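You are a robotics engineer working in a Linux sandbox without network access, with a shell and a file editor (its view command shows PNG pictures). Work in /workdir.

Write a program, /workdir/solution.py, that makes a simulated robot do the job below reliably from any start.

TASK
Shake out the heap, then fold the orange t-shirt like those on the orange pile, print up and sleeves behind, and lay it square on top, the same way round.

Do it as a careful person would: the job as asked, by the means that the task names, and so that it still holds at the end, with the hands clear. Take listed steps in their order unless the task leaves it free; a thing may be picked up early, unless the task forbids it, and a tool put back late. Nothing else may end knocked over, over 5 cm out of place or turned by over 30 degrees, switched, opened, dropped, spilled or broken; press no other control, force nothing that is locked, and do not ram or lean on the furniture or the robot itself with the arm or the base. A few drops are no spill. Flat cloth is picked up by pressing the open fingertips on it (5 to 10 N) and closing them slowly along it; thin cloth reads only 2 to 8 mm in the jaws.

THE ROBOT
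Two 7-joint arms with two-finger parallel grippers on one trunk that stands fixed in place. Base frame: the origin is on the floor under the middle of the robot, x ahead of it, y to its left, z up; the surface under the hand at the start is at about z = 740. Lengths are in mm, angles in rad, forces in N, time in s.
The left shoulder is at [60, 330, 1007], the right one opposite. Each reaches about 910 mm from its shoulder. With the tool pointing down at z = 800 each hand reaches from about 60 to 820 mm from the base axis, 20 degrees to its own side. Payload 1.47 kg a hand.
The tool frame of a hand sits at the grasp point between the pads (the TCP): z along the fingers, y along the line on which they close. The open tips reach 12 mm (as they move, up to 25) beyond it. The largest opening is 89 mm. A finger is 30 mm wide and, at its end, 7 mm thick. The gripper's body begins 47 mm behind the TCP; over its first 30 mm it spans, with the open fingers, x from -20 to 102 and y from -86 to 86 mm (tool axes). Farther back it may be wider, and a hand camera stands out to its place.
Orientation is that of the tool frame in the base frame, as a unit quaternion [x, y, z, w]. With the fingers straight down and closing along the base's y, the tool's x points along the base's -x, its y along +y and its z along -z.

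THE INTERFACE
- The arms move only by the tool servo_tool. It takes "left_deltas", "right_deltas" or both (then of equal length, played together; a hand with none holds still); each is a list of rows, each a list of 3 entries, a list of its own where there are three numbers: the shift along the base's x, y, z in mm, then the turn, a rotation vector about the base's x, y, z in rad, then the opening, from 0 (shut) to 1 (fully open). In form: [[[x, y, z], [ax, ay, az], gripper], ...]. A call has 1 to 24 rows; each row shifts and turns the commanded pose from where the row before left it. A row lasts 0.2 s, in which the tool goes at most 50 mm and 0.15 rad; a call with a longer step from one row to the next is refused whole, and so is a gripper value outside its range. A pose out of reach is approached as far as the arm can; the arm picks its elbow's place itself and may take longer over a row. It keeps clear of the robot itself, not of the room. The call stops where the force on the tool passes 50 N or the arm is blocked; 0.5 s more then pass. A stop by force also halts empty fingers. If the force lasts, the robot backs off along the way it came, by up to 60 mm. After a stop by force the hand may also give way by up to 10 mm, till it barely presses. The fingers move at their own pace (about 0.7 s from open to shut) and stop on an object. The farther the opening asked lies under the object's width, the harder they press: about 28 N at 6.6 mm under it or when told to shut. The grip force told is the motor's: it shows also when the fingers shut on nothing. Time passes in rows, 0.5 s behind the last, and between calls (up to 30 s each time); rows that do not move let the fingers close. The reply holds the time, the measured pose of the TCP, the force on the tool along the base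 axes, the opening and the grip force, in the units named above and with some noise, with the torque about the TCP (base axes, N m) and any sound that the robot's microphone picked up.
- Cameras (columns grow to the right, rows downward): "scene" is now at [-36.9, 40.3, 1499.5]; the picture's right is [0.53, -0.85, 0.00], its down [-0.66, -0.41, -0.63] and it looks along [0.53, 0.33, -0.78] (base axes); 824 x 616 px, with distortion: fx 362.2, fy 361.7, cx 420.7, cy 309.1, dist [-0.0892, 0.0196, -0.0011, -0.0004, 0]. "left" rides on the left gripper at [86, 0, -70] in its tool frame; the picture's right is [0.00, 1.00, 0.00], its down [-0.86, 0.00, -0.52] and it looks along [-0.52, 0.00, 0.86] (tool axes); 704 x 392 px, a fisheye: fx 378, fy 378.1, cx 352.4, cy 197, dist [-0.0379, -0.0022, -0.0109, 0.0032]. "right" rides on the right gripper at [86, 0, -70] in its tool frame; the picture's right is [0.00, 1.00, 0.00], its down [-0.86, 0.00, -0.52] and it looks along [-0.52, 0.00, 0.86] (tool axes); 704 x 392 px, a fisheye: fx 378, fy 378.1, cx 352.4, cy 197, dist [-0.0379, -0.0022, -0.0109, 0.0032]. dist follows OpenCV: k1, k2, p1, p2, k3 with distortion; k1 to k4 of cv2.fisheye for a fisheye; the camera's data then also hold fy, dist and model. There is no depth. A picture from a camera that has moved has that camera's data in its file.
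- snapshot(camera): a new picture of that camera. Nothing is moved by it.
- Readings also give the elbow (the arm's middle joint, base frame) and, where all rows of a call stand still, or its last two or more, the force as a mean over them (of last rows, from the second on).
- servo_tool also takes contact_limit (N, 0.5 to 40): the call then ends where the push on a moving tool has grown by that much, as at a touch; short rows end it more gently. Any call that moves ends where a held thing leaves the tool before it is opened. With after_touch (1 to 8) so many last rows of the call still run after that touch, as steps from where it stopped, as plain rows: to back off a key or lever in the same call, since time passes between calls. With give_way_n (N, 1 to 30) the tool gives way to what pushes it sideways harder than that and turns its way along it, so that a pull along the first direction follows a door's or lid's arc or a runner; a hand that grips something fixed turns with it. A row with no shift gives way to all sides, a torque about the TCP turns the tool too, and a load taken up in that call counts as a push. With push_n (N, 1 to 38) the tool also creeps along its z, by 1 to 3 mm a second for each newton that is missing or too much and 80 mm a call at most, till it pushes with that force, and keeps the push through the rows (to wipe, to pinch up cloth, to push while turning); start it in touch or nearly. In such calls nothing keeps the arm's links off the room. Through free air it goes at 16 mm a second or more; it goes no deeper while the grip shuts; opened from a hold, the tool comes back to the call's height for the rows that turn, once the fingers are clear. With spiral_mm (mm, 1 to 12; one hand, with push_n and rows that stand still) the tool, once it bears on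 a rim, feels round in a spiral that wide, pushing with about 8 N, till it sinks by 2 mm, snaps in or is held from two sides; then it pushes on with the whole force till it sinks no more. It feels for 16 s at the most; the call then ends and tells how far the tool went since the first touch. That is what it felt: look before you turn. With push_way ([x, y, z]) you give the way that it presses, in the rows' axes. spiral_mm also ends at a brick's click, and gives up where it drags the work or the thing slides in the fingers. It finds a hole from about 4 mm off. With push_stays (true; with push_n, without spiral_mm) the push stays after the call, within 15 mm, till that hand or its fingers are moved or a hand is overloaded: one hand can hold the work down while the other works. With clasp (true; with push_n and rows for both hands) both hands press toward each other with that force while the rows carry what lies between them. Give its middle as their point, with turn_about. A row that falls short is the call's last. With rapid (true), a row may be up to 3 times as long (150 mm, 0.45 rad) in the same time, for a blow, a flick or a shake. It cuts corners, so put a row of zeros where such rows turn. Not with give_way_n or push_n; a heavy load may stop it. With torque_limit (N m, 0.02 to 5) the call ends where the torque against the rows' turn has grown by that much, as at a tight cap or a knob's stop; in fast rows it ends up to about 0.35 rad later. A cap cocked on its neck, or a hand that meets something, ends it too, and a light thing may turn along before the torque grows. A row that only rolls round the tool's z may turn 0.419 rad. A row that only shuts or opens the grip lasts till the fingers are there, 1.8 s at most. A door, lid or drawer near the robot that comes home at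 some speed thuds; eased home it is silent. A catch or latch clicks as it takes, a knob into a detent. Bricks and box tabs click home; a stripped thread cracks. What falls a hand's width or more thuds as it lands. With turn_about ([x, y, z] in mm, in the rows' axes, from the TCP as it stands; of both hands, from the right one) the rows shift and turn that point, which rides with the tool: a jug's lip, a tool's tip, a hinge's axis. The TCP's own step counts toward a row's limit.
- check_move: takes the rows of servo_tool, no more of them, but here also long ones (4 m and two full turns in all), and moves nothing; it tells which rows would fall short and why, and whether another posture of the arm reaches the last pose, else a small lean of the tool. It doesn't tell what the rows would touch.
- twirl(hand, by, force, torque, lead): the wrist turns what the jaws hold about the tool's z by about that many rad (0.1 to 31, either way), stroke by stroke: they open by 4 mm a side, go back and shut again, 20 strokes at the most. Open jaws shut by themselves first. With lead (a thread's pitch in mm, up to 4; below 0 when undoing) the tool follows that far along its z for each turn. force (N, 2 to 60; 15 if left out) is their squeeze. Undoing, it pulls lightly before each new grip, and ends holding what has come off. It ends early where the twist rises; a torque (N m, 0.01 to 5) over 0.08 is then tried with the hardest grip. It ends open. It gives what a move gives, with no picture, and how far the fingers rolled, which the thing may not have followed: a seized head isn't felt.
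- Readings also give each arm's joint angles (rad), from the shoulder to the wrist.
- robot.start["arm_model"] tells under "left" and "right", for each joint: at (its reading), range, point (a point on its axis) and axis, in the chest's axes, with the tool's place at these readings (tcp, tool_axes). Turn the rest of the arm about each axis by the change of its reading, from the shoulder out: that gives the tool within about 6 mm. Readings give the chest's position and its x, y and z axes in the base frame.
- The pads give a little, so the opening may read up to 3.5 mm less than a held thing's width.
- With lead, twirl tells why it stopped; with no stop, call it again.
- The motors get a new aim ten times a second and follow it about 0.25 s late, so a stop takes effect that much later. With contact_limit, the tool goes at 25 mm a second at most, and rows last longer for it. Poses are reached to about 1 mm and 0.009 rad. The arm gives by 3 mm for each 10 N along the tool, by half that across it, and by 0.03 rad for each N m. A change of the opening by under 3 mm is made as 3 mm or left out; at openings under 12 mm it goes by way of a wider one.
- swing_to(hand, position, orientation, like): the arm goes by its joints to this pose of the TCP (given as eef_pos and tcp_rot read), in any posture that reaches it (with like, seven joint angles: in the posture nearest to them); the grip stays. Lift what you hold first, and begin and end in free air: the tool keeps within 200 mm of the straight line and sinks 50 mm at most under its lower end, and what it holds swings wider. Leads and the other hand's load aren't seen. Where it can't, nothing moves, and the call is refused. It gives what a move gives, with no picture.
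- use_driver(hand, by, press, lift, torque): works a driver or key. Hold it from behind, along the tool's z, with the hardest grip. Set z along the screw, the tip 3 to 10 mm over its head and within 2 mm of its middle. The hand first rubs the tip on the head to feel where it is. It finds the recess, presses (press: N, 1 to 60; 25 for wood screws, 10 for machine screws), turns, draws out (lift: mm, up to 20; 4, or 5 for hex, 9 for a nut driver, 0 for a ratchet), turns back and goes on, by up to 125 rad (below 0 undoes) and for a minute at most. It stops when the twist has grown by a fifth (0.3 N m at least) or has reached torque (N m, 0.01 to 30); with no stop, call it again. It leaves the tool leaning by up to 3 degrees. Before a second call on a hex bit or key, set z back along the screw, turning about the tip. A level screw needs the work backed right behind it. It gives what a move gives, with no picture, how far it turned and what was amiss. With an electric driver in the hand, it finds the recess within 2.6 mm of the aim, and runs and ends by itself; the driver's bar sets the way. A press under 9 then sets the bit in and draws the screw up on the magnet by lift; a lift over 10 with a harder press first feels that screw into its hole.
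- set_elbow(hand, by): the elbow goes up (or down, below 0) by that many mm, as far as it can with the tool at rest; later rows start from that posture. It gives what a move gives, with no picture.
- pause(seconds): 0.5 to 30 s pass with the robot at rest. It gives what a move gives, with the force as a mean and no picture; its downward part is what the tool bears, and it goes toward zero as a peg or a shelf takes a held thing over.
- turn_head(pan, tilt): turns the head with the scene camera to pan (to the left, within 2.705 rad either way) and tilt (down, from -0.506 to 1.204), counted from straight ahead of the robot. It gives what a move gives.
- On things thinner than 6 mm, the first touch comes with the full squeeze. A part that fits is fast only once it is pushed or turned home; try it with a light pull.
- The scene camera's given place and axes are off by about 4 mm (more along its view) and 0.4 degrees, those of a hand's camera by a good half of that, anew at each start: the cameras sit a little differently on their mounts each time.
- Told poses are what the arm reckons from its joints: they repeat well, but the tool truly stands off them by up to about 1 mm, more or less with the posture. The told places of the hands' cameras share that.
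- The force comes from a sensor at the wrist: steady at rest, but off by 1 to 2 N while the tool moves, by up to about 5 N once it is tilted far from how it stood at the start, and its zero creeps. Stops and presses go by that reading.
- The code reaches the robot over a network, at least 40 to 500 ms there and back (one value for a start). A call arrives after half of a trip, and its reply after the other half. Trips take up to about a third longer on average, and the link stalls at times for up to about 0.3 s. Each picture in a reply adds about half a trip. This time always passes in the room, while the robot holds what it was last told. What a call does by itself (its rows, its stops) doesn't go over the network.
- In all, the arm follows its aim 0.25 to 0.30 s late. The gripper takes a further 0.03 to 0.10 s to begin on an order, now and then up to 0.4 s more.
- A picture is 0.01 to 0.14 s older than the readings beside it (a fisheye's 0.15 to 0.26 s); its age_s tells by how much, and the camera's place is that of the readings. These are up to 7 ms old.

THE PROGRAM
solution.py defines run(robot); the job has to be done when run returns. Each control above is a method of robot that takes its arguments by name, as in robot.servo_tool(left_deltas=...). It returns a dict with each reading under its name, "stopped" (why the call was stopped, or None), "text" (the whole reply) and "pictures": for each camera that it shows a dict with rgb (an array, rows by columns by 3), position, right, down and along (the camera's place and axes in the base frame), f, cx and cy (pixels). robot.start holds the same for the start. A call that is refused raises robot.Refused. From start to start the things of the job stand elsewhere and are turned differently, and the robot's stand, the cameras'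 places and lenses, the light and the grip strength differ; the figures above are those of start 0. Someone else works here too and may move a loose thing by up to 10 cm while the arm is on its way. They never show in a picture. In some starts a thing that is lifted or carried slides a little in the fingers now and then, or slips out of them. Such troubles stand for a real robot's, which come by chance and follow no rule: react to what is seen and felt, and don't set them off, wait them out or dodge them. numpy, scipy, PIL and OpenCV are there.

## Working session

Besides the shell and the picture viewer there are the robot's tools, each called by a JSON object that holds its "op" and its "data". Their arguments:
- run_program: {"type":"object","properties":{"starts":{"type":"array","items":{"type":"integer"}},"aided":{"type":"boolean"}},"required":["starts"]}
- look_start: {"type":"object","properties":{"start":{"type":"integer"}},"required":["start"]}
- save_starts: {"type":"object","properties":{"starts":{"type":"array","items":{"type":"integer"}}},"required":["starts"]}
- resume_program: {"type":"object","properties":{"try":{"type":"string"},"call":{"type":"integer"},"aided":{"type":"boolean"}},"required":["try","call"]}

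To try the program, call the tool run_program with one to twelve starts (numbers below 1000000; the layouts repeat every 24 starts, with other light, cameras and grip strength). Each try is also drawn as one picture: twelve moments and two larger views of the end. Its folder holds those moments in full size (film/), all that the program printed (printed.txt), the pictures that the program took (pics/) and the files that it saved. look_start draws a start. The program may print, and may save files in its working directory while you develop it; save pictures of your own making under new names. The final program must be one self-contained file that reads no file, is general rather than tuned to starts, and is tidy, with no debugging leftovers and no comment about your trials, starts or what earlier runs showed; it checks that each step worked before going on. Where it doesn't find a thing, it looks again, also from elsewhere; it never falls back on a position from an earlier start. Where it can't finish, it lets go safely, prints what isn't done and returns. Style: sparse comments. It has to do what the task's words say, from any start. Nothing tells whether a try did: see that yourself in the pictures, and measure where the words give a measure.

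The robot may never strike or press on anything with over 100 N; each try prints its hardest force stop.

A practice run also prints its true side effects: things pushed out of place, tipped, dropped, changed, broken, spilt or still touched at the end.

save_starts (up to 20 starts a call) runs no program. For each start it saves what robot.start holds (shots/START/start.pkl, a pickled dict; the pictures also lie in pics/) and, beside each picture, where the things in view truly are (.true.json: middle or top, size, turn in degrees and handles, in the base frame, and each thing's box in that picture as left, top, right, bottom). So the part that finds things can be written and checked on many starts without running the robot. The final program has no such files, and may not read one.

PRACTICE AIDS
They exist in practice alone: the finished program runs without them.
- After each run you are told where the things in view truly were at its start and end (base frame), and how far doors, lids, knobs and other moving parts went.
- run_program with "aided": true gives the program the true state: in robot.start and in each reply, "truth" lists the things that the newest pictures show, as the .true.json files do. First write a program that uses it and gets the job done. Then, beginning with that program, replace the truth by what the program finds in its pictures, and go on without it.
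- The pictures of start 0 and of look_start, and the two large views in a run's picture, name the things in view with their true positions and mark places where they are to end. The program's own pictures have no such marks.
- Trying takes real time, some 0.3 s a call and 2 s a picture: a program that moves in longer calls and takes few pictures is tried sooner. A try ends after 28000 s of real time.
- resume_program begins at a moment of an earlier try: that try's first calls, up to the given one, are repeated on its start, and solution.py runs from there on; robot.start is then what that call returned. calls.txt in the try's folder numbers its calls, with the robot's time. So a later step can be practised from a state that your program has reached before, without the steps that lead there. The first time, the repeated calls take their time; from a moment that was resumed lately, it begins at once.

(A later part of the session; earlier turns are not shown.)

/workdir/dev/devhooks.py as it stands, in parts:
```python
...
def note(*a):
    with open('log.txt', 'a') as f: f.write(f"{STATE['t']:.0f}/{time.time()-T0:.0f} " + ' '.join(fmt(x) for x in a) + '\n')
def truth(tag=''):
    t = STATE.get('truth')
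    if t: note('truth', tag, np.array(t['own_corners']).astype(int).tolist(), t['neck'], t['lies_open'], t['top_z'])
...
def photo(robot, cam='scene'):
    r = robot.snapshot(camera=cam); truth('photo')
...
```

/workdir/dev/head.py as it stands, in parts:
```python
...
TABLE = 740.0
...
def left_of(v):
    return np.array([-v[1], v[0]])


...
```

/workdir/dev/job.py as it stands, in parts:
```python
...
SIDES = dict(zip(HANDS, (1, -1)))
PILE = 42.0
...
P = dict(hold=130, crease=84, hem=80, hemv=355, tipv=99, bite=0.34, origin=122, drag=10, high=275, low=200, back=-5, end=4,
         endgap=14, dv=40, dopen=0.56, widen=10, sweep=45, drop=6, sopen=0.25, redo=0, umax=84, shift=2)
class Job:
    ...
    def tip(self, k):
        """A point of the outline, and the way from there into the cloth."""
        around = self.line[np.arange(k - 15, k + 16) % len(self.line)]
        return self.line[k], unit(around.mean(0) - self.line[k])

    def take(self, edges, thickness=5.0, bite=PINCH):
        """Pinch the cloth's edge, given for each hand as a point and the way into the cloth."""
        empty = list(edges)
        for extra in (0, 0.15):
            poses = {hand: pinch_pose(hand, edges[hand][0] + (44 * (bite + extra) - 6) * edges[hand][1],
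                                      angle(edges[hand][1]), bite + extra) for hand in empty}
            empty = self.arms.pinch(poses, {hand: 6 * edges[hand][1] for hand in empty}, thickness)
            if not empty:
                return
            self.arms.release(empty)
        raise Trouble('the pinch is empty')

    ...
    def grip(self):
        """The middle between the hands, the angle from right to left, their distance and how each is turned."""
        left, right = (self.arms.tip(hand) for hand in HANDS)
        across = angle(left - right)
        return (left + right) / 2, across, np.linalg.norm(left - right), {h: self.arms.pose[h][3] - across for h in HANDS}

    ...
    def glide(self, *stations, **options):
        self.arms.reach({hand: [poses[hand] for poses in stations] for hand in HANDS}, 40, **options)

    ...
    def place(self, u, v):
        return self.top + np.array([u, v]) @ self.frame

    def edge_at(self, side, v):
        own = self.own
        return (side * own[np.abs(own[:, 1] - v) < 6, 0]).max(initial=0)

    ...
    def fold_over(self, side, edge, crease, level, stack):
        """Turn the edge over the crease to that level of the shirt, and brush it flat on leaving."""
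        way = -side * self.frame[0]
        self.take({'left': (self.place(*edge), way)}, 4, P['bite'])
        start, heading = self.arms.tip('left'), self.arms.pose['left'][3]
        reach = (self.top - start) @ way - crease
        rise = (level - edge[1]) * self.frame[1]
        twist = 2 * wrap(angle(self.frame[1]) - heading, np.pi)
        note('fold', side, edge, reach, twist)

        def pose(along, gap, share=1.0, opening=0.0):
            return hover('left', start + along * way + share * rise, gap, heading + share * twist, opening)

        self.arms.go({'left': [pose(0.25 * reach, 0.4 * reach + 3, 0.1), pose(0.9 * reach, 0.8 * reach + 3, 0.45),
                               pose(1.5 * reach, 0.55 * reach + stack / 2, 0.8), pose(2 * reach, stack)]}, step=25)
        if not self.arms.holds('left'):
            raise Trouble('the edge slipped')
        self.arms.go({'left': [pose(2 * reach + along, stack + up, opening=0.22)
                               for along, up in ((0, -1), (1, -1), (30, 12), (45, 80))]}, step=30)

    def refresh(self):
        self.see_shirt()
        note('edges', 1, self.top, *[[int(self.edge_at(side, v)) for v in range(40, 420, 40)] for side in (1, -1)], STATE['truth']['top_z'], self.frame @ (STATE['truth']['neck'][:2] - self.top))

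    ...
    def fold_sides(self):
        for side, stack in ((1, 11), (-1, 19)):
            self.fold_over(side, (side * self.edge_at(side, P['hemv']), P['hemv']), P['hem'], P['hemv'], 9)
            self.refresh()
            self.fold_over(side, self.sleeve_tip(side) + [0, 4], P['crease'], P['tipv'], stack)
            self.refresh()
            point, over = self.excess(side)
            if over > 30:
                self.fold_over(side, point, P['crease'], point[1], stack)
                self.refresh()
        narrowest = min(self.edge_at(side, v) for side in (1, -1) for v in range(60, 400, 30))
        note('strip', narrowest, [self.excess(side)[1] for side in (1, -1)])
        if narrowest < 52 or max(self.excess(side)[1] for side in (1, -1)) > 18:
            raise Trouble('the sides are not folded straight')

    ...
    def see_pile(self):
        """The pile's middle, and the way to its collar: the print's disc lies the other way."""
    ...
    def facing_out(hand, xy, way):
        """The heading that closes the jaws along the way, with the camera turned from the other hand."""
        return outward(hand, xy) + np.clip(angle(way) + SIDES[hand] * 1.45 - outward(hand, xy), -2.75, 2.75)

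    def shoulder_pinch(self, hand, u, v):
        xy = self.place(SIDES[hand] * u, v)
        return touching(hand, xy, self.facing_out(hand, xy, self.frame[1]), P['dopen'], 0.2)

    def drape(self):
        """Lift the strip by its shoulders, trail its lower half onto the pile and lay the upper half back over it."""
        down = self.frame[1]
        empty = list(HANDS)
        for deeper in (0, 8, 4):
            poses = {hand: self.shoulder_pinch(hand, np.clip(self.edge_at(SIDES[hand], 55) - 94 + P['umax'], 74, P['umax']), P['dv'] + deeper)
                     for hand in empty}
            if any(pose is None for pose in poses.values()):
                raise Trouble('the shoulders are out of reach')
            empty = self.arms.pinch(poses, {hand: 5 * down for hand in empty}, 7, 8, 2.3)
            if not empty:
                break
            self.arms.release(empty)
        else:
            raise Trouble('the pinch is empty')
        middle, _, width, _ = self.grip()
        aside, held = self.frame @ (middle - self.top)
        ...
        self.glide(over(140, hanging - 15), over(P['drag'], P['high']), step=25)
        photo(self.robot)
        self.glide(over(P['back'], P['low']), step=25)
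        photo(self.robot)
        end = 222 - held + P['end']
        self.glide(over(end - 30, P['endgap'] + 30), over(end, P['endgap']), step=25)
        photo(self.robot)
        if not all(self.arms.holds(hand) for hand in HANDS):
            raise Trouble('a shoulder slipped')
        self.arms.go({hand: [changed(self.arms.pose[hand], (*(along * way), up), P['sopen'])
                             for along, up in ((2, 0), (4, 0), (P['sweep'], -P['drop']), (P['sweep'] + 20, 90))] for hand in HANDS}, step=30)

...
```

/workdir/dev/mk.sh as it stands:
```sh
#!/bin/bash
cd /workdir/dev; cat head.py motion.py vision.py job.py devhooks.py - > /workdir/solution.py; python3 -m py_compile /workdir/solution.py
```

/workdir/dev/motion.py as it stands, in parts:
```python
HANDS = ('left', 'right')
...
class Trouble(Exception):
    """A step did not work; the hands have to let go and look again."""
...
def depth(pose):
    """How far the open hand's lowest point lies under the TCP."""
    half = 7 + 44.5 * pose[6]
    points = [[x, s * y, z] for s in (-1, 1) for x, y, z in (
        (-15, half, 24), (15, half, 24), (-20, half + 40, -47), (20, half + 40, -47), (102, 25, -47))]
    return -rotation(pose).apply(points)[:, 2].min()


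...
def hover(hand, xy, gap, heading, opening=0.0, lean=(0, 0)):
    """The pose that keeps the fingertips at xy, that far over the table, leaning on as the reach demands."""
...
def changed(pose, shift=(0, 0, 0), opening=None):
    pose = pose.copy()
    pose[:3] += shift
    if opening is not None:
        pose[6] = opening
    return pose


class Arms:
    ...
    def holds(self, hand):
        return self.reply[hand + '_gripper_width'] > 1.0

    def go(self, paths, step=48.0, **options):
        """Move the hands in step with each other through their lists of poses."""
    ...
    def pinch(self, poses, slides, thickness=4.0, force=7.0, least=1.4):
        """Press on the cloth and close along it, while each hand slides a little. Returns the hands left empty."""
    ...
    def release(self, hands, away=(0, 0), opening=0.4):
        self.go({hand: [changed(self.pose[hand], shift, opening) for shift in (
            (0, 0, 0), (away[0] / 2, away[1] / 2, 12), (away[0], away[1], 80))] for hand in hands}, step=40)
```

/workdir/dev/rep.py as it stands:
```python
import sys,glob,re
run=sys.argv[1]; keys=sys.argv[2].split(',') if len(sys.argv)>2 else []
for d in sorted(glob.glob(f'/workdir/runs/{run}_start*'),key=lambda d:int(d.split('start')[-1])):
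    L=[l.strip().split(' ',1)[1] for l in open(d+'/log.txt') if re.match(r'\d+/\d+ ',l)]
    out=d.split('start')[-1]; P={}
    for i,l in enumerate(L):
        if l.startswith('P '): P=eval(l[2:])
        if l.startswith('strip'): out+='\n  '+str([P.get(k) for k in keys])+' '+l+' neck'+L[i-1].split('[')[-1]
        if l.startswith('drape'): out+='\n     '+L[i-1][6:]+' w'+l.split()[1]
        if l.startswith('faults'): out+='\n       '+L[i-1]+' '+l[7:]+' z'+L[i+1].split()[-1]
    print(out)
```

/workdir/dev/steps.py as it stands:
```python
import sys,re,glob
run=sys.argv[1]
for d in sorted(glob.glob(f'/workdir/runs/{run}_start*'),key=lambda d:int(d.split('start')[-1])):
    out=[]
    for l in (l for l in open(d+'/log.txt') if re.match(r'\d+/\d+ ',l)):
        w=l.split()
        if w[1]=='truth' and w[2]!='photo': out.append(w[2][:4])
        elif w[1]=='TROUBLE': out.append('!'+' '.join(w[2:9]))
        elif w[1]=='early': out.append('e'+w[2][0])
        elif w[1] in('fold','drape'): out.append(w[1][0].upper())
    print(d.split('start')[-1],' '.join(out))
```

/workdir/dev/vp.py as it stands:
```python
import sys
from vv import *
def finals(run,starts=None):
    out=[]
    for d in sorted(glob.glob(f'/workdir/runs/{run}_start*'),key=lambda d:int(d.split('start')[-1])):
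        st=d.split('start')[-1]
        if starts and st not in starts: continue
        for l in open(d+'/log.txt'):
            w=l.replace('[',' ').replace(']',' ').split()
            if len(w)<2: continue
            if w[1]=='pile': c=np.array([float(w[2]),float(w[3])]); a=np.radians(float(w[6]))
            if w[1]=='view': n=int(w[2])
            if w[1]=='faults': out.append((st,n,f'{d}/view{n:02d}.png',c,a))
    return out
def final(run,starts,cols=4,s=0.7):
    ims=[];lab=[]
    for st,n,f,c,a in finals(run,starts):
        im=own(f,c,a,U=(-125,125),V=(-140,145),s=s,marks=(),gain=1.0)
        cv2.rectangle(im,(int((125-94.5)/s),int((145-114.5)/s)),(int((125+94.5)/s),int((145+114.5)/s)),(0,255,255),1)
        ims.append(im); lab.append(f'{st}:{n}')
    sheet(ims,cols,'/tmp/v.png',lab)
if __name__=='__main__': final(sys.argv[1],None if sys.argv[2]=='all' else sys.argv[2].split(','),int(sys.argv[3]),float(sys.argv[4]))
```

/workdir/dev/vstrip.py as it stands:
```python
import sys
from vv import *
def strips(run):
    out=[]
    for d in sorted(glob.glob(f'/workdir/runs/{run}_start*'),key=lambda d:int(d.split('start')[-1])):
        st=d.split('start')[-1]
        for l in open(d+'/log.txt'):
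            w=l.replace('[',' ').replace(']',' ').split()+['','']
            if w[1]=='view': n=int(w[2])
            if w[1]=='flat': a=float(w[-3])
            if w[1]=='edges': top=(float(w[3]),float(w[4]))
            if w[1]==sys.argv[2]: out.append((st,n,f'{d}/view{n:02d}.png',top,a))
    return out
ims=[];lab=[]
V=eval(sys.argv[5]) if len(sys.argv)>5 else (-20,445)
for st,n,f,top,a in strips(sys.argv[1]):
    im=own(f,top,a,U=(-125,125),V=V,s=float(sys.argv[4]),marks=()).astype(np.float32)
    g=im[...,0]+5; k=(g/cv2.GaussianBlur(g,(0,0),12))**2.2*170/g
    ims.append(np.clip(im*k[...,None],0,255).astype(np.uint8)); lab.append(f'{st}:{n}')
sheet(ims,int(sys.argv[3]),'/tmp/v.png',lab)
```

```bash
cd /workdir/dev; cat > alt.py <<'E'


def fold_hem(self):
    own, down = self.own, self.frame[1]
    middle = (self.edge_at(1, 395) - self.edge_at(-1, 395)) / 2
    hem = own[np.abs(own[:, 0] - middle) < 15, 1].max()
    self.take({'left': (self.place(middle * P['mid'], hem), -down)}, 6, P['hbite'])
    start, heading = self.arms.tip('left'), self.arms.pose['left'][3]
    u, v = self.frame @ (start - self.top)
    reach, stack = (2 * v - hem - P['edge']) / 2, P['hstack']
    note('hemfold', middle, hem, u, v, reach)

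    def pose(along, gap, opening=0.0):
        return hover('left', self.place(u * (1 - min(1, along / reach / 2)), v - along), gap, heading, opening)

    self.arms.go({'left': [pose(0.25 * reach, 0.35 * reach + 3), pose(0.9 * reach, 0.8 * reach + 3),
                           pose(1.5 * reach, 0.5 * reach + stack / 2), pose(2 * reach, stack)]}, step=25)
    photo(self.robot)
    if not self.arms.holds('left'):
        raise Trouble('the edge slipped')
    self.arms.go({'left': [pose(2 * reach + along, stack + up, opening=0.28)
                           for along, up in ((0, -1), (1, -1), (30, P['hup']), (45, 80))]}, step=30)
    self.refresh()
    note('packet', self.own[:, 1].max())
    truth('photo')


def flip(self):
    down = self.frame[1]
    empty = list(HANDS)
    for deeper in (0, 8, 4):
        poses = {}
        for hand in empty:
            pose = self.shoulder_pinch(hand, P['umax'], P['dv'] + deeper)
            if pose is None:
                raise Trouble('the shoulders are out of reach')
            pose[4:6] += P['tilt'] * down
            pose[:2] -= 24 * P['tilt'] * down
            pose[2] = TABLE + depth(pose)
            poses[hand] = pose
        empty = self.arms.pinch(poses, {hand: 5 * down for hand in empty}, 12, 9, 2.3)
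        if not empty:
            break
        self.arms.release(empty)
    else:
        raise Trouble('the pinch is empty')
    middle, _, width, _ = self.grip()
    aside, held = self.frame @ (middle - self.top)
    hanging = self.own[:, 1].max() - held
    note('drape', width, aside, held, hanging)

    def station(xy, way, gap, widen=P['widen']):
        poses = {}
        for hand, side in SIDES.items():
            spot = xy + side * (width + widen) / 2 * left_of(way)
            poses[hand] = hover(hand, spot, gap, self.facing_out(hand, spot, way), lean=-0.22 * side * left_of(way))
        return poses

    self.glide(station(middle + 15 * down, down, 50), station(middle + 90 * down, down, 150),
               station(middle + 130 * down, down, hanging + PILE + 50), step=30)
    photo(self.robot)
    way = self.pile_way
    end = self.pile + (104 - held) * way + (aside + P['shift']) * left_of(way)

    def over(along, gap):
        return station(end + along * way, way, PILE + gap)

    self.glide(over(-hanging - P['before'], hanging + 50), over(-hanging - P['before'], hanging + 5), step=30)
    photo(self.robot)
    self.glide(over(-hanging / 2 - 10, hanging / 2 + 15), step=25)
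    photo(self.robot)
    self.glide(over(-30, P['endgap'] + 28), over(0, P['endgap']), step=25)
    photo(self.robot)
    if not all(self.arms.holds(hand) for hand in HANDS):
        raise Trouble('a shoulder slipped')
    self.arms.go({hand: [changed(self.arms.pose[hand], (*(along * way), up), P['sopen'])
                         for along, up in ((2, 0), (4, 0), (P['sweep'], -P['drop']), (P['sweep'] + 20, 90))] for hand in HANDS}, step=30)


def advance(self, stage, again, old=Job.advance):
    if stage == 'flat' and P['alt']:
        self.fold_sides()
        fold_hem(self)
        self.see_pile()
        flip(self)
        return 'piled'
    return old(self, stage, again)


Job.advance = advance
E
cat > vary.py <<'E'
ORDER=[72,73,74,76,77,78,79,80,81,83,86,91]
def VARY(k, t):
    d=dict(redo=0,steps=12,press=1,tipv=102,widen=10,alt=int(k%4!=3),umax=84,dv=47)
    if not d['alt']: return dict(d,hem=(92,97,92)[k//4],crease=(84,88,88)[k//4])
    j=k-k//4
    d.update(mid=1,hbite=0.45,hstack=20,hup=6,before=5,hem=78,sopen=0.32,endgap=16,umax=78)
    d.update(zip(('edge','dv','dopen','tilt','hem','hbite'),[(22,40,.6,.08,78,.45),(30,45,.6,.08,78,.55),(15,30,.68,.1,78,.45),
        (22,40,.6,.15,74,.55),(30,45,.6,0,74,.45),(15,30,.68,.15,82,.55),(22,32,.7,.1,82,.45),(30,38,.72,.1,78,.55),(10,40,.6,0,78,.45)][j]))
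    return d
E
sed -i 's/if narrowest < 52/if narrowest < 45/' job.py
cat alt.py vary.py main1.py | ./mk.sh; python3 fake.py 014_start8 72 | cut -c1-200 | tail -32
```

```text
106/3 fold -1 [-196.78  185.97] 97.8 -4.44e-16
112/3 view 9
112/4 edges 1 [283.57 329.78] [106 99 87 85 86 85 82 78 79 79] [104 98 85 85 82 77 74 73 69 69] 0 [-342.87 -267.59]
112/4 strip 70 [4 2.23]
115/4 pinch [[3 0 7]]
115/4 hemfold 4.6 429 4.6 409 184
119/4 truth photo [[0 0 0] [0 0 0] [0 0 0] [0 0 0]] [0 0 0] 0 0
124/4 view 10
124/4 edges 1 [283.57 329.78] [113 106 101 92 89 88 88 83 83 85] [102 94 86 84 82 77 75 71 69 68] 0 [-342.87 -267.59]
124/4 packet 433
124/4 truth photo [[0 0 0] [0 0 0] [0 0 0] [0 0 0]] [0 0 0] 0 0
126/4 view 11
126/4 pile [409.4  -75.94] [205 250] -94.4
132/4 pinch [[3 0 13] [3 0 13]]
132/4 drape 130 1.03e-14 42.7 390
140/4 truth photo [[0 0 0] [0 0 0] [0 0 0] [0 0 0]] [0 0 0] 0 0
146/4 truth photo [[0 0 0] [0 0 0] [0 0 0] [0 0 0]] [0 0 0] 0 0
150/4 truth photo [[0 0 0] [0 0 0] [0 0 0] [0 0 0]] [0 0 0] 0 0
155/4 truth photo [[0 0 0] [0 0 0] [0 0 0] [0 0 0]] [0 0 0] 0 0
162/4 view 12
162/4 faults [-118 115 -96.2 96.7] -0.481 0.663 0.973 0.141
162/4 truth end [[0 0 0] [0 0 0] [0 0 0] [0 0 0]] [0 0 0] 0 0
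162/4 shares [1.56 -0.536 0.436 2.52]
165/4 corners [[-414 -44] [-414 -44] [-414 -44] [-414 -44]]
170/4 pressed [0 0]
172/4 pressed [0 0]
175/4 pressed [0 0]
180/5 view 13
180/5 faults [-118 115 -96.2 96.7] -0.481 0.663 0.973 0.141
180/5 truth pressed [[0 0 0] [0 0 0] [0 0 0] [0 0 0]] [0 0 0] 0 0
182/5 corners [[-414 -44] [-414 -44] [-414 -44] [-414 -44]]
```

{"op": "run_program", "data": {"starts": [72,73,74,76,77,78,79,80,81,83,86,91], "aided": true}}

```text
start 72: the program ran to its end; ended at 307 s after 155 calls; force stops 0; side effects: none; picture: runs/017_start72/film.png
truly, at the start (base frame, mm): orange t-shirt middle [441.0, 376.0, 772.0], its own corners (two of the hem, then the upper outer ends) [[438.0, 438.0, 742.0], [438.0, 389.0, 741.0], [345.0, 344.0, 741.0], [512.0, 424.0, 741.0]], the middle of its top edge [420.0, 288.0, 744.0], 20% lying open; folded orange t-shirt middle [353.0, 34.0, 771.0], turned -83.0 degrees; card tray middle [615.0, -45.0, 762.0], turned -90.0 degrees; folded orange t-shirt middle [365.0, 43.0, 750.0], turned -85.0 degrees; preamp leaflet middle [824.0, 130.0, 873.0], turned -90.0 degrees; earplug case middle [380.0, -295.0, 749.0], turned -2.0 degrees
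truly, at the end (base frame, mm): orange t-shirt middle [340.0, 45.0, 798.0], its own corners (two of the hem, then the upper outer ends) [[442.0, 70.0, 795.0], [379.0, 20.0, 783.0], [380.0, 84.0, 797.0], [384.0, 10.0, 795.0]], the middle of its top edge [441.0, 50.0, 797.0], 24% lying open; folded orange t-shirt middle [353.0, 34.0, 771.0], turned -83.0 degrees; folded orange t-shirt middle [365.0, 43.0, 750.0], turned -85.0 degrees

start 73: the program ran to its end; ended at 278 s after 138 calls; force stops 0; side effects: none; picture: runs/017_start73/film.png
truly, at the start (base frame, mm): orange t-shirt middle [419.0, 384.0, 772.0], its own corners (two of the hem, then the upper outer ends) [[422.0, 322.0, 742.0], [422.0, 371.0, 741.0], [515.0, 416.0, 741.0], [348.0, 336.0, 741.0]], the middle of its top edge [440.0, 472.0, 744.0], 20% lying open; folded orange t-shirt middle [356.0, 15.0, 771.0], turned -94.0 degrees; folded orange t-shirt middle [366.0, 14.0, 750.0], turned -97.0 degrees; card tray middle [615.0, -45.0, 762.0], turned -90.0 degrees
truly, at the end (base frame, mm): orange t-shirt middle [353.0, 21.0, 796.0], its own corners (two of the hem, then the upper outer ends) [[447.0, 24.0, 806.0], [450.0, 2.0, 801.0], [386.0, 45.0, 793.0], [372.0, -13.0, 802.0]], the middle of its top edge [440.0, 19.0, 809.0], 25% lying open; folded orange t-shirt middle [356.0, 15.0, 771.0], turned -94.0 degrees; folded orange t-shirt middle [366.0, 14.0, 750.0], turned -97.0 degrees

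start 74: the program ran to its end; ended at 363 s after 158 calls; force stops 0; side effects: none; picture: runs/017_start74/film.png
truly, at the start (base frame, mm): orange t-shirt middle [469.0, 434.0, 772.0], its own corners (two of the hem, then the upper outer ends) [[472.0, 372.0, 742.0], [472.0, 421.0, 741.0], [565.0, 466.0, 741.0], [398.0, 386.0, 741.0]], the middle of its top edge [490.0, 522.0, 744.0], 20% lying open; folded orange t-shirt middle [387.0, 42.0, 771.0], turned -88.0 degrees; folded orange t-shirt middle [398.0, 47.0, 750.0], turned -90.0 degrees; card tray middle [660.0, 10.0, 762.0], turned -88.0 degrees; earplug case middle [430.0, -245.0, 749.0], turned -2.0 degrees
truly, at the end (base frame, mm): orange t-shirt middle [486.0, 408.0, 745.0], its own corners (two of the hem, then the upper outer ends) [[726.0, 532.0, 749.0], [686.0, 235.0, 742.0], [350.0, 255.0, 741.0], [416.0, 547.0, 754.0]], the middle of its top edge [305.0, 431.0, 743.0], 87% lying open; folded orange t-shirt middle [387.0, 42.0, 771.0], turned -88.0 degrees; folded orange t-shirt middle [398.0, 47.0, 750.0], turned -90.0 degrees
truly, parts that move: blue box inner wall turns from 90 (shut) to 0 (open) degrees: -0 at the start, -0 to -0 on the way, -0 at the end; blue box wall top turns from 90 (shut) to 0 (open) degrees: -0 at the start, -0 to -0 on the way, -0 at the end

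start 76: the program ran to its end; ended at 231 s after 125 calls; force stops 0; side effects: none; picture: runs/017_start76/film.png
truly, at the start (base frame, mm): orange t-shirt middle [419.0, 434.0, 772.0], its own corners (two of the hem, then the upper outer ends) [[422.0, 372.0, 742.0], [422.0, 421.0, 741.0], [515.0, 466.0, 741.0], [348.0, 386.0, 741.0]], the middle of its top edge [440.0, 522.0, 744.0], 20% lying open; folded orange t-shirt middle [326.0, 1.0, 771.0], turned -89.0 degrees; folded orange t-shirt middle [336.0, 4.0, 750.0], turned -92.0 degrees; card tray middle [600.0, 26.0, 762.0], turned -90.0 degrees; preamp leaflet middle [824.0, 180.0, 873.0], turned -90.0 degrees
truly, at the end (base frame, mm): orange t-shirt middle [317.0, 3.0, 796.0], its own corners (two of the hem, then the upper outer ends) [[378.0, 1.0, 789.0], [377.0, -6.0, 792.0], [335.0, -62.0, 793.0], [365.0, -41.0, 801.0]], the middle of its top edge [422.0, -22.0, 783.0], 25% lying open; folded orange t-shirt middle [326.0, 1.0, 771.0], turned -89.0 degrees; folded orange t-shirt middle [336.0, 4.0, 750.0], turned -92.0 degrees; card tray middle [600.0, 26.0, 762.0], turned -90.0 degrees
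truly, parts that move: blue box inner wall turns from 90 (shut) to 0 (open) degrees: -0 at the start, -0 to -0 on the way, -0 at the end; blue box wall top turns from 90 (shut) to 0 (open) degrees: -0 at the start, -0 to -0 on the way, -0 at the end

start 77: the program crashed; ended at 5 s after 5 calls; force stops 0; side effects: none; picture: runs/017_start77/film.png
truly, at the start (base frame, mm): orange t-shirt middle [569.0, 334.0, 772.0], its own corners (two of the hem, then the upper outer ends) [[572.0, 272.0, 742.0], [572.0, 321.0, 741.0], [665.0, 366.0, 741.0], [498.0, 286.0, 741.0]], the middle of its top edge [590.0, 422.0, 744.0], 20% lying open; folded orange t-shirt middle [504.0, -46.0, 771.0], turned -87.0 degrees; folded orange t-shirt middle [515.0, -41.0, 750.0], turned -90.0 degrees; card tray middle [765.0, -95.0, 762.0], turned -90.0 degrees
truly, at the end (base frame, mm): orange t-shirt middle [569.0, 334.0, 772.0], its own corners (two of the hem, then the upper outer ends) [[572.0, 272.0, 742.0], [572.0, 321.0, 741.0], [665.0, 366.0, 741.0], [498.0, 286.0, 741.0]], the middle of its top edge [590.0, 422.0, 744.0], 20% lying open; folded orange t-shirt middle [504.0, -46.0, 771.0], turned -87.0 degrees; folded orange t-shirt middle [515.0, -41.0, 750.0], turned -90.0 degrees; earplug case middle [530.0, -345.0, 749.0], turned -2.0 degrees; harmonica middle [415.0, -425.0, 749.0], turned -87.0 degrees; valve carton middle [490.0, -435.0, 752.0], turned -94.0 degrees; pick tin middle [568.0, -440.0, 749.0], turned -85.0 degrees; card tray middle [765.0, -95.0, 762.0], turned -90.0 degrees; guitar tuner middle [647.0, -435.0, 748.0], turned -93.0 degrees
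Traceback (most recent call last):
  File "solution.py", line 1123, in run
    reached = job.advance(stage, again)
  File "solution.py", line 1075, in advance
    return old(self, stage, again)
  File "solution.py", line 917, in advance
    self.survey()
    ~~~~~~~~~~~^^
  File "solution.py", line 484, in survey
    self.measure_room()
    ~~~~~~~~~~~~~~~~~^^
  File "solution.py", line 493, in measure_room
    ys = GRID[rows == np.argmax(np.bincount(rows)[1:]) + 1, 0, 1]
                      ~~~~~~~~~^^^^^^^^^^^^^^^^^^^^^^^
ValueError: attempt to get argmax of an empty sequence

start 78: the program ran to its end; ended at 265 s after 134 calls; force stops 0; side effects: none; picture: runs/017_start78/film.png
truly, at the start (base frame, mm): orange t-shirt middle [519.0, 434.0, 772.0], its own corners (two of the hem, then the upper outer ends) [[522.0, 372.0, 742.0], [521.0, 421.0, 741.0], [615.0, 466.0, 741.0], [448.0, 387.0, 741.0]], the middle of its top edge [540.0, 523.0, 744.0], 20% lying open; folded orange t-shirt middle [442.0, 63.0, 771.0], turned -82.0 degrees; folded orange t-shirt middle [454.0, 73.0, 750.0], turned -85.0 degrees
truly, at the end (base frame, mm): orange t-shirt middle [437.0, 80.0, 797.0], its own corners (two of the hem, then the upper outer ends) [[535.0, 100.0, 790.0], [482.0, 33.0, 788.0], [438.0, 66.0, 803.0], [500.0, 62.0, 791.0]], the middle of its top edge [544.0, 79.0, 783.0], 27% lying open; folded orange t-shirt middle [442.0, 63.0, 771.0], turned -82.0 degrees; folded orange t-shirt middle [454.0, 73.0, 750.0], turned -85.0 degrees
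truly, parts that move: blue box inner wall turns from 90 (shut) to 0 (open) degrees: -0 at the start, -0 to -0 on the way, -0 at the end; blue box wall top turns from 90 (shut) to 0 (open) degrees: -0 at the start, -0 to -0 on the way, -0 at the end

start 79: the program ran to its end; ended at 258 s after 138 calls; force stops 0; side effects: none; picture: runs/017_start79/film.png
truly, at the start (base frame, mm): orange t-shirt middle [469.0, 434.0, 772.0], its own corners (two of the hem, then the upper outer ends) [[472.0, 372.0, 742.0], [471.0, 421.0, 741.0], [565.0, 466.0, 741.0], [398.0, 387.0, 741.0]], the middle of its top edge [490.0, 523.0, 744.0], 20% lying open; folded orange t-shirt middle [404.0, 36.0, 771.0], turned -96.0 degrees; folded orange t-shirt middle [413.0, 34.0, 750.0], turned -98.0 degrees; card tray middle [665.0, 5.0, 762.0], turned -90.0 degrees; earplug case middle [430.0, -245.0, 749.0], turned -2.0 degrees
truly, at the end (base frame, mm): orange t-shirt middle [397.0, 25.0, 799.0], its own corners (two of the hem, then the upper outer ends) [[448.0, 52.0, 797.0], [505.0, 0.0, 785.0], [413.0, 59.0, 804.0], [423.0, -8.0, 806.0]], the middle of its top edge [499.0, 22.0, 790.0], 24% lying open; folded orange t-shirt middle [404.0, 36.0, 771.0], turned -96.0 degrees; folded orange t-shirt middle [413.0, 34.0, 750.0], turned -98.0 degrees
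truly, parts that move: blue box inner wall turns from 90 (shut) to 0 (open) degrees: -0 at the start, -0 to -0 on the way, -0 at the end; blue box wall top turns from 90 (shut) to 0 (open) degrees: -0 at the start, -0 to -0 on the way, -0 at the end

start 80: the program ran to its end; ended at 251 s after 125 calls; force stops 0; side effects: none; picture: runs/017_start80/film.png
truly, at the start (base frame, mm): orange t-shirt middle [469.0, 334.0, 772.0], its own corners (two of the hem, then the upper outer ends) [[472.0, 272.0, 742.0], [472.0, 321.0, 741.0], [565.0, 366.0, 741.0], [398.0, 286.0, 741.0]], the middle of its top edge [490.0, 422.0, 744.0], 20% lying open; folded orange t-shirt middle [391.0, -80.0, 771.0], turned -95.0 degrees; folded orange t-shirt middle [401.0, -82.0, 750.0], turned -98.0 degrees; card tray middle [665.0, -95.0, 762.0], turned -90.0 degrees
truly, at the end (base frame, mm): orange t-shirt middle [392.0, -73.0, 793.0], its own corners (two of the hem, then the upper outer ends) [[448.0, -54.0, 785.0], [436.0, -95.0, 790.0], [440.0, -51.0, 790.0], [437.0, -120.0, 796.0]], the middle of its top edge [509.0, -100.0, 766.0], 29% lying open; folded orange t-shirt middle [391.0, -80.0, 771.0], turned -95.0 degrees; folded orange t-shirt middle [401.0, -82.0, 750.0], turned -98.0 degrees
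truly, parts that move: blue box inner wall turns from 90 (shut) to 0 (open) degrees: -0 at the start, -0 to -0 on the way, -0 at the end; blue box wall top turns from 90 (shut) to 0 (open) degrees: -0 at the start, -0 to -0 on the way, -0 at the end

start 81: the program ran to its end; ended at 242 s after 134 calls; force stops 0; side effects: none; picture: runs/017_start81/film.png
truly, at the start (base frame, mm): orange t-shirt middle [419.0, 384.0, 772.0], its own corners (two of the hem, then the upper outer ends) [[422.0, 322.0, 742.0], [421.0, 371.0, 741.0], [515.0, 416.0, 741.0], [348.0, 337.0, 741.0]], the middle of its top edge [440.0, 473.0, 744.0], 20% lying open; folded orange t-shirt middle [335.0, -21.0, 771.0], turned -88.0 degrees; folded orange t-shirt middle [345.0, -17.0, 750.0], turned -91.0 degrees; card tray middle [605.0, -39.0, 762.0], turned -88.0 degrees; preamp leaflet middle [824.0, 130.0, 873.0], turned -90.0 degrees
truly, at the end (base frame, mm): orange t-shirt middle [345.0, -4.0, 793.0], its own corners (two of the hem, then the upper outer ends) [[468.0, -6.0, 779.0], [449.0, -29.0, 797.0], [345.0, 12.0, 790.0], [367.0, -39.0, 794.0]], the middle of its top edge [433.0, -20.0, 801.0], 28% lying open; folded orange t-shirt middle [335.0, -21.0, 771.0], turned -88.0 degrees; folded orange t-shirt middle [345.0, -17.0, 750.0], turned -91.0 degrees
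truly, parts that move: blue box inner wall turns from 90 (shut) to 0 (open) degrees: -0 at the start, -0 to -0 on the way, -0 at the end

start 83: the program ran to its end; ended at 266 s after 138 calls; force stops 0; side effects: none; picture: runs/017_start83/film.png
truly, at the start (base frame, mm): orange t-shirt middle [419.0, 434.0, 772.0], its own corners (two of the hem, then the upper outer ends) [[422.0, 372.0, 742.0], [421.0, 421.0, 741.0], [515.0, 466.0, 741.0], [348.0, 387.0, 741.0]], the middle of its top edge [440.0, 523.0, 744.0], 20% lying open; folded orange t-shirt middle [355.0, 47.0, 771.0], turned -88.0 degrees; folded orange t-shirt middle [365.0, 52.0, 750.0], turned -91.0 degrees; card tray middle [615.0, 5.0, 762.0], turned -90.0 degrees; earplug case middle [380.0, -245.0, 749.0], turned -2.0 degrees; preamp leaflet middle [824.0, 180.0, 873.0], turned -90.0 degrees
truly, at the end (base frame, mm): orange t-shirt middle [356.0, 43.0, 797.0], its own corners (two of the hem, then the upper outer ends) [[426.0, 77.0, 784.0], [457.0, 57.0, 790.0], [392.0, 76.0, 799.0], [390.0, 23.0, 808.0]], the middle of its top edge [448.0, 69.0, 790.0], 25% lying open; folded orange t-shirt middle [355.0, 47.0, 771.0], turned -88.0 degrees; folded orange t-shirt middle [365.0, 52.0, 750.0], turned -91.0 degrees
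truly, parts that move: blue box inner wall turns from 90 (shut) to 0 (open) degrees: -0 at the start, -0 to -0 on the way, -0 at the end; blue box wall top turns from 90 (shut) to 0 (open) degrees: -0 at the start, -0 to -0 on the way, -0 at the end

start 86: the program ran to its end; ended at 281 s after 134 calls; force stops 0; side effects: none; picture: runs/017_start86/film.png
truly, at the start (base frame, mm): orange t-shirt middle [469.0, 384.0, 772.0], its own corners (two of the hem, then the upper outer ends) [[472.0, 322.0, 742.0], [472.0, 371.0, 741.0], [565.0, 416.0, 741.0], [398.0, 336.0, 741.0]], the middle of its top edge [490.0, 472.0, 744.0], 20% lying open; folded orange t-shirt middle [410.0, 40.0, 771.0], turned -84.0 degrees; folded orange t-shirt middle [422.0, 48.0, 750.0], turned -87.0 degrees; card tray middle [665.0, -45.0, 762.0], turned -90.0 degrees; earplug case middle [430.0, -295.0, 749.0], turned -2.0 degrees
truly, at the end (base frame, mm): orange t-shirt middle [415.0, 56.0, 795.0], its own corners (two of the hem, then the upper outer ends) [[528.0, 62.0, 783.0], [368.0, 135.0, 751.0], [451.0, 65.0, 789.0], [471.0, 4.0, 787.0]], the middle of its top edge [529.0, 50.0, 784.0], 27% lying open; folded orange t-shirt middle [410.0, 40.0, 771.0], turned -84.0 degrees; folded orange t-shirt middle [422.0, 48.0, 750.0], turned -87.0 degrees

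start 91: the program ran to its end; ended at 236 s after 125 calls; force stops 0; side effects: none; picture: runs/017_start91/film.png
truly, at the start (base frame, mm): orange t-shirt middle [469.0, 434.0, 772.0], its own corners (two of the hem, then the upper outer ends) [[472.0, 372.0, 742.0], [471.0, 421.0, 741.0], [565.0, 466.0, 741.0], [398.0, 387.0, 741.0]], the middle of its top edge [490.0, 523.0, 744.0], 20% lying open; folded orange t-shirt middle [396.0, 114.0, 771.0], turned -95.0 degrees; folded orange t-shirt middle [406.0, 111.0, 750.0], turned -98.0 degrees; card tray middle [665.0, 5.0, 762.0], turned -90.0 degrees; earplug case middle [430.0, -245.0, 749.0], turned -2.0 degrees
truly, at the end (base frame, mm): orange t-shirt middle [397.0, 112.0, 790.0], its own corners (two of the hem, then the upper outer ends) [[455.0, 128.0, 787.0], [425.0, 11.0, 742.0], [412.0, 111.0, 786.0], [446.0, 78.0, 787.0]], the middle of its top edge [512.0, 88.0, 771.0], 34% lying open; folded orange t-shirt middle [396.0, 114.0, 771.0], turned -95.0 degrees; folded orange t-shirt middle [406.0, 111.0, 750.0], turned -98.0 degrees
truly, parts that move: blue box inner wall turns from 90 (shut) to 0 (open) degrees: -0 at the start, -0 to -0 on the way, -0 at the end; blue box wall top turns from 90 (shut) to 0 (open) degrees: -0 at the start, -0 to -0 on the way, -0 at the end
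```

```bash
cd /workdir/dev; python3 steps.py 017; python3 rep.py 017 alt,edge,dv,dopen,tilt,hem,hbite; grep -B1 hemfold /workdir/runs/017_*/log.txt | cut -d/ -f4- | cut -c1-120;  grep  packet /workdir/runs/017_*/log.txt | cut -d/ -f4-; python3 vp.py 017 all 6 0.85; cp /tmp/v.png /tmp/v1.png; python3 vstrip.py 017 packet 8 1.0 "(-30,290)"
```

```text
72 shak hung diag hung diag shou F F F F D end pres
73 shak hung diag shou F F F F D end pres
74 shak hung diag shou F F F F !the pinch is empty lost hung !the trailing end is out of reach lost hung diag
76 shak hung diag shou F F F F D end pres
77 
78 shak hung diag shou F F F F D end pres
79 shak hung diag shou F F F F D end pres
80 shak hung diag shou F F F F D end pres
81 shak hung diag shou F F F F D end pres
83 shak hung diag shou F F F F D end pres
86 shak hung diag shou F F F F D end pres
91 shak hung diag shou F F F F D end pres
72
  [1, 22, 40, 0.6, 0.08, 78, 0.45] strip 67.8 [3.35 -0.395] neck-4.3  15.64]
     [[5.6 7.8 1.92] [4.9 5.6 0.632]] w129
       view 14 [-85.9 98.8 -109 101] 6.92 5.07 0.98 0.0512 z832
       view 15 [-85.9 98.6 -108 101] 7.56 5.41 0.934 0.0352 z824
73
  [1, 30, 45, 0.6, 0.08, 78, 0.55] strip 59.5 [10.2 -0.541] neck-11.38   9.73]
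     [[2.8 8.8 2.12]] w131
       view 12 [-95 100 -102 102] 3.41 -9.16 0.797 0.0354 z830
       view 13 [-97.6 103 -103 103] 3.53 -8.09 0.903 0.0282 z823
74
  [1, 15, 30, 0.68, 0.1, 78, 0.45] strip 64.3 [7.62 5.45] neck-6.54 15.13]
76
  [0, None, 47, 0.56, None, 92, None] strip 58.1 [8.41 -16.8] neck-11.67   5.81]
     [[6.9 15.6 3.8] [5.9 14.8 3.7]] w129
       view 11 [-83.7 83.3 -111 117] 8.55 21.2 0.966 0.0412 z828
       view 12 [-84.7 86.3 -111 116] 7.48 23.9 0.967 0.0316 z821
77
78
  [1, 30, 45, 0.6, 0, 74, 0.45] strip 64.5 [4.86 1.95] neck-3.41  9.23]
     [[5.5 8.7 4.8] [5.5 9.2 5.45]] w132
       view 12 [-91.3 105 -103 115] 9.92 16.4 0.948 0.0331 z830
       view 13 [-91.5 106 -103 115] 12.4 16.5 0.974 0.0332 z824
79
  [1, 15, 30, 0.68, 0.15, 82, 0.55] strip 71.4 [2.26 7.82] neck-7.01  3.63]
     [[4.2 26.1 -0.737]] w131
       view 12 [-94.5 91.9 -102 111] -7.44 3.86 0.987 0.031 z832
       view 13 [-97.4 91.5 -103 104] -8.97 3.89 0.991 0.027 z824
80
  [0, None, 47, 0.56, None, 97, None] strip 84.4 [7.18 4.47] neck-1.28  4.71]
     [[7.5 9.5 4.5] [6.3 10.1 4.6]] w139
       view 11 [-92.9 99.2 -103 119] 10.1 42 0.84 0.0715 z837
       view 12 [-92.1 99.4 -103 132] 8.3 43.9 0.837 0.0597 z826
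81
  [1, 22, 32, 0.7, 0.1, 82, 0.45] strip 75.5 [3.66 -0.619] neck-4.69 15.26]
     [[8.4 19.8 1.58] [6.7 16.9 1.18]] w129
       view 12 [-92.8 112 -102 126] 32 -0.148 0.94 0.0623 z842
       view 13 [-94.4 112 -102 126] 29.9 -0.207 0.954 0.0395 z825
83
  [1, 30, 38, 0.72, 0.1, 78, 0.55] strip 69.1 [7.24 0.0137] neck-5.17 11.53]
     [[4 14.2 -0.337]] w130
       view 12 [-101 99.8 -102 115] -1.75 2.85 0.949 0.0495 z831
       view 13 [-101 104 -102 115] -0.645 4.37 0.934 0.0472 z824
86
  [1, 10, 40, 0.6, 0, 78, 0.45] strip 71.6 [0.415 1.59] neck-5.86 11.75]
     [[5.2 3.2 3.8] [6.8 10.2 3.2]] w129
       view 12 [-95.5 105 -102 127] -1.75 29.3 0.883 0.0573 z833
       view 13 [-97.4 105 -102 125] 1.49 29.9 0.938 0.0379 z824
91
  [0, None, 47, 0.56, None, 92, None] strip 78.3 [4.91 -0.12] neck-5.76  9.31]
     [[6.3 18.4 3.9] [5.2 28 3.59]] w143
       view 11 [-117 102 -106 131] 12.2 46.6 0.801 0.0523 z821
       view 12 [-115 102 -107 131] 9.9 46.3 0.85 0.0457 z815
017_start72/log.txt-227/1420 pinch [[7.3 4.8 5.7]]
017_start72/log.txt:227/1420 hemfold 5.63 440 5.04 420 190
--
017_start73/log.txt-182/1064 pinch [[4.4 28 5.6]]
017_start73/log.txt:182/1064 hemfold 14.4 432 13.7 408 177
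--
017_start74/log.txt-196/1125 pinch [[3.6 27.7 4.1]]
017_start74/log.txt:196/1125 hemfold 10.6 436 12.1 418 193
--
017_start78/log.txt-181/1065 pinch [[3.6 27.6 4.9]]
017_start78/log.txt:181/1065 hemfold 8.2 433 7.92 415 183
--
017_start79/log.txt-170/989 pinch [[4.2 26.4 4.9]]
017_start79/log.txt:170/989 hemfold -8.1 424 -6.98 400 181
--
017_start81/log.txt-165/995 pinch [[4.3 23.2 5.2]]
017_start81/log.txt:165/995 hemfold -0.304 433 -0.191 415 188
--
017_start83/log.txt-179/1021 pinch [[6.1 9.2 5.7]]
017_start83/log.txt:179/1021 hemfold 6.18 427 5.55 407 178
--
017_start86/log.txt-191/1071 pinch [[4.3 17.2 4.8]]
017_start86/log.txt:191/1071 hemfold 4.71 430 4.76 411 191
017_start72/log.txt:238/1575 packet 224
017_start73/log.txt:193/1158 packet 228
017_start74/log.txt:209/1231 packet 222
017_start78/log.txt:192/1158 packet 228
017_start79/log.txt:180/1066 packet 217
017_start81/log.txt:176/1082 packet 213
017_start83/log.txt:190/1111 packet 214
017_start86/log.txt:204/1169 packet 219
```

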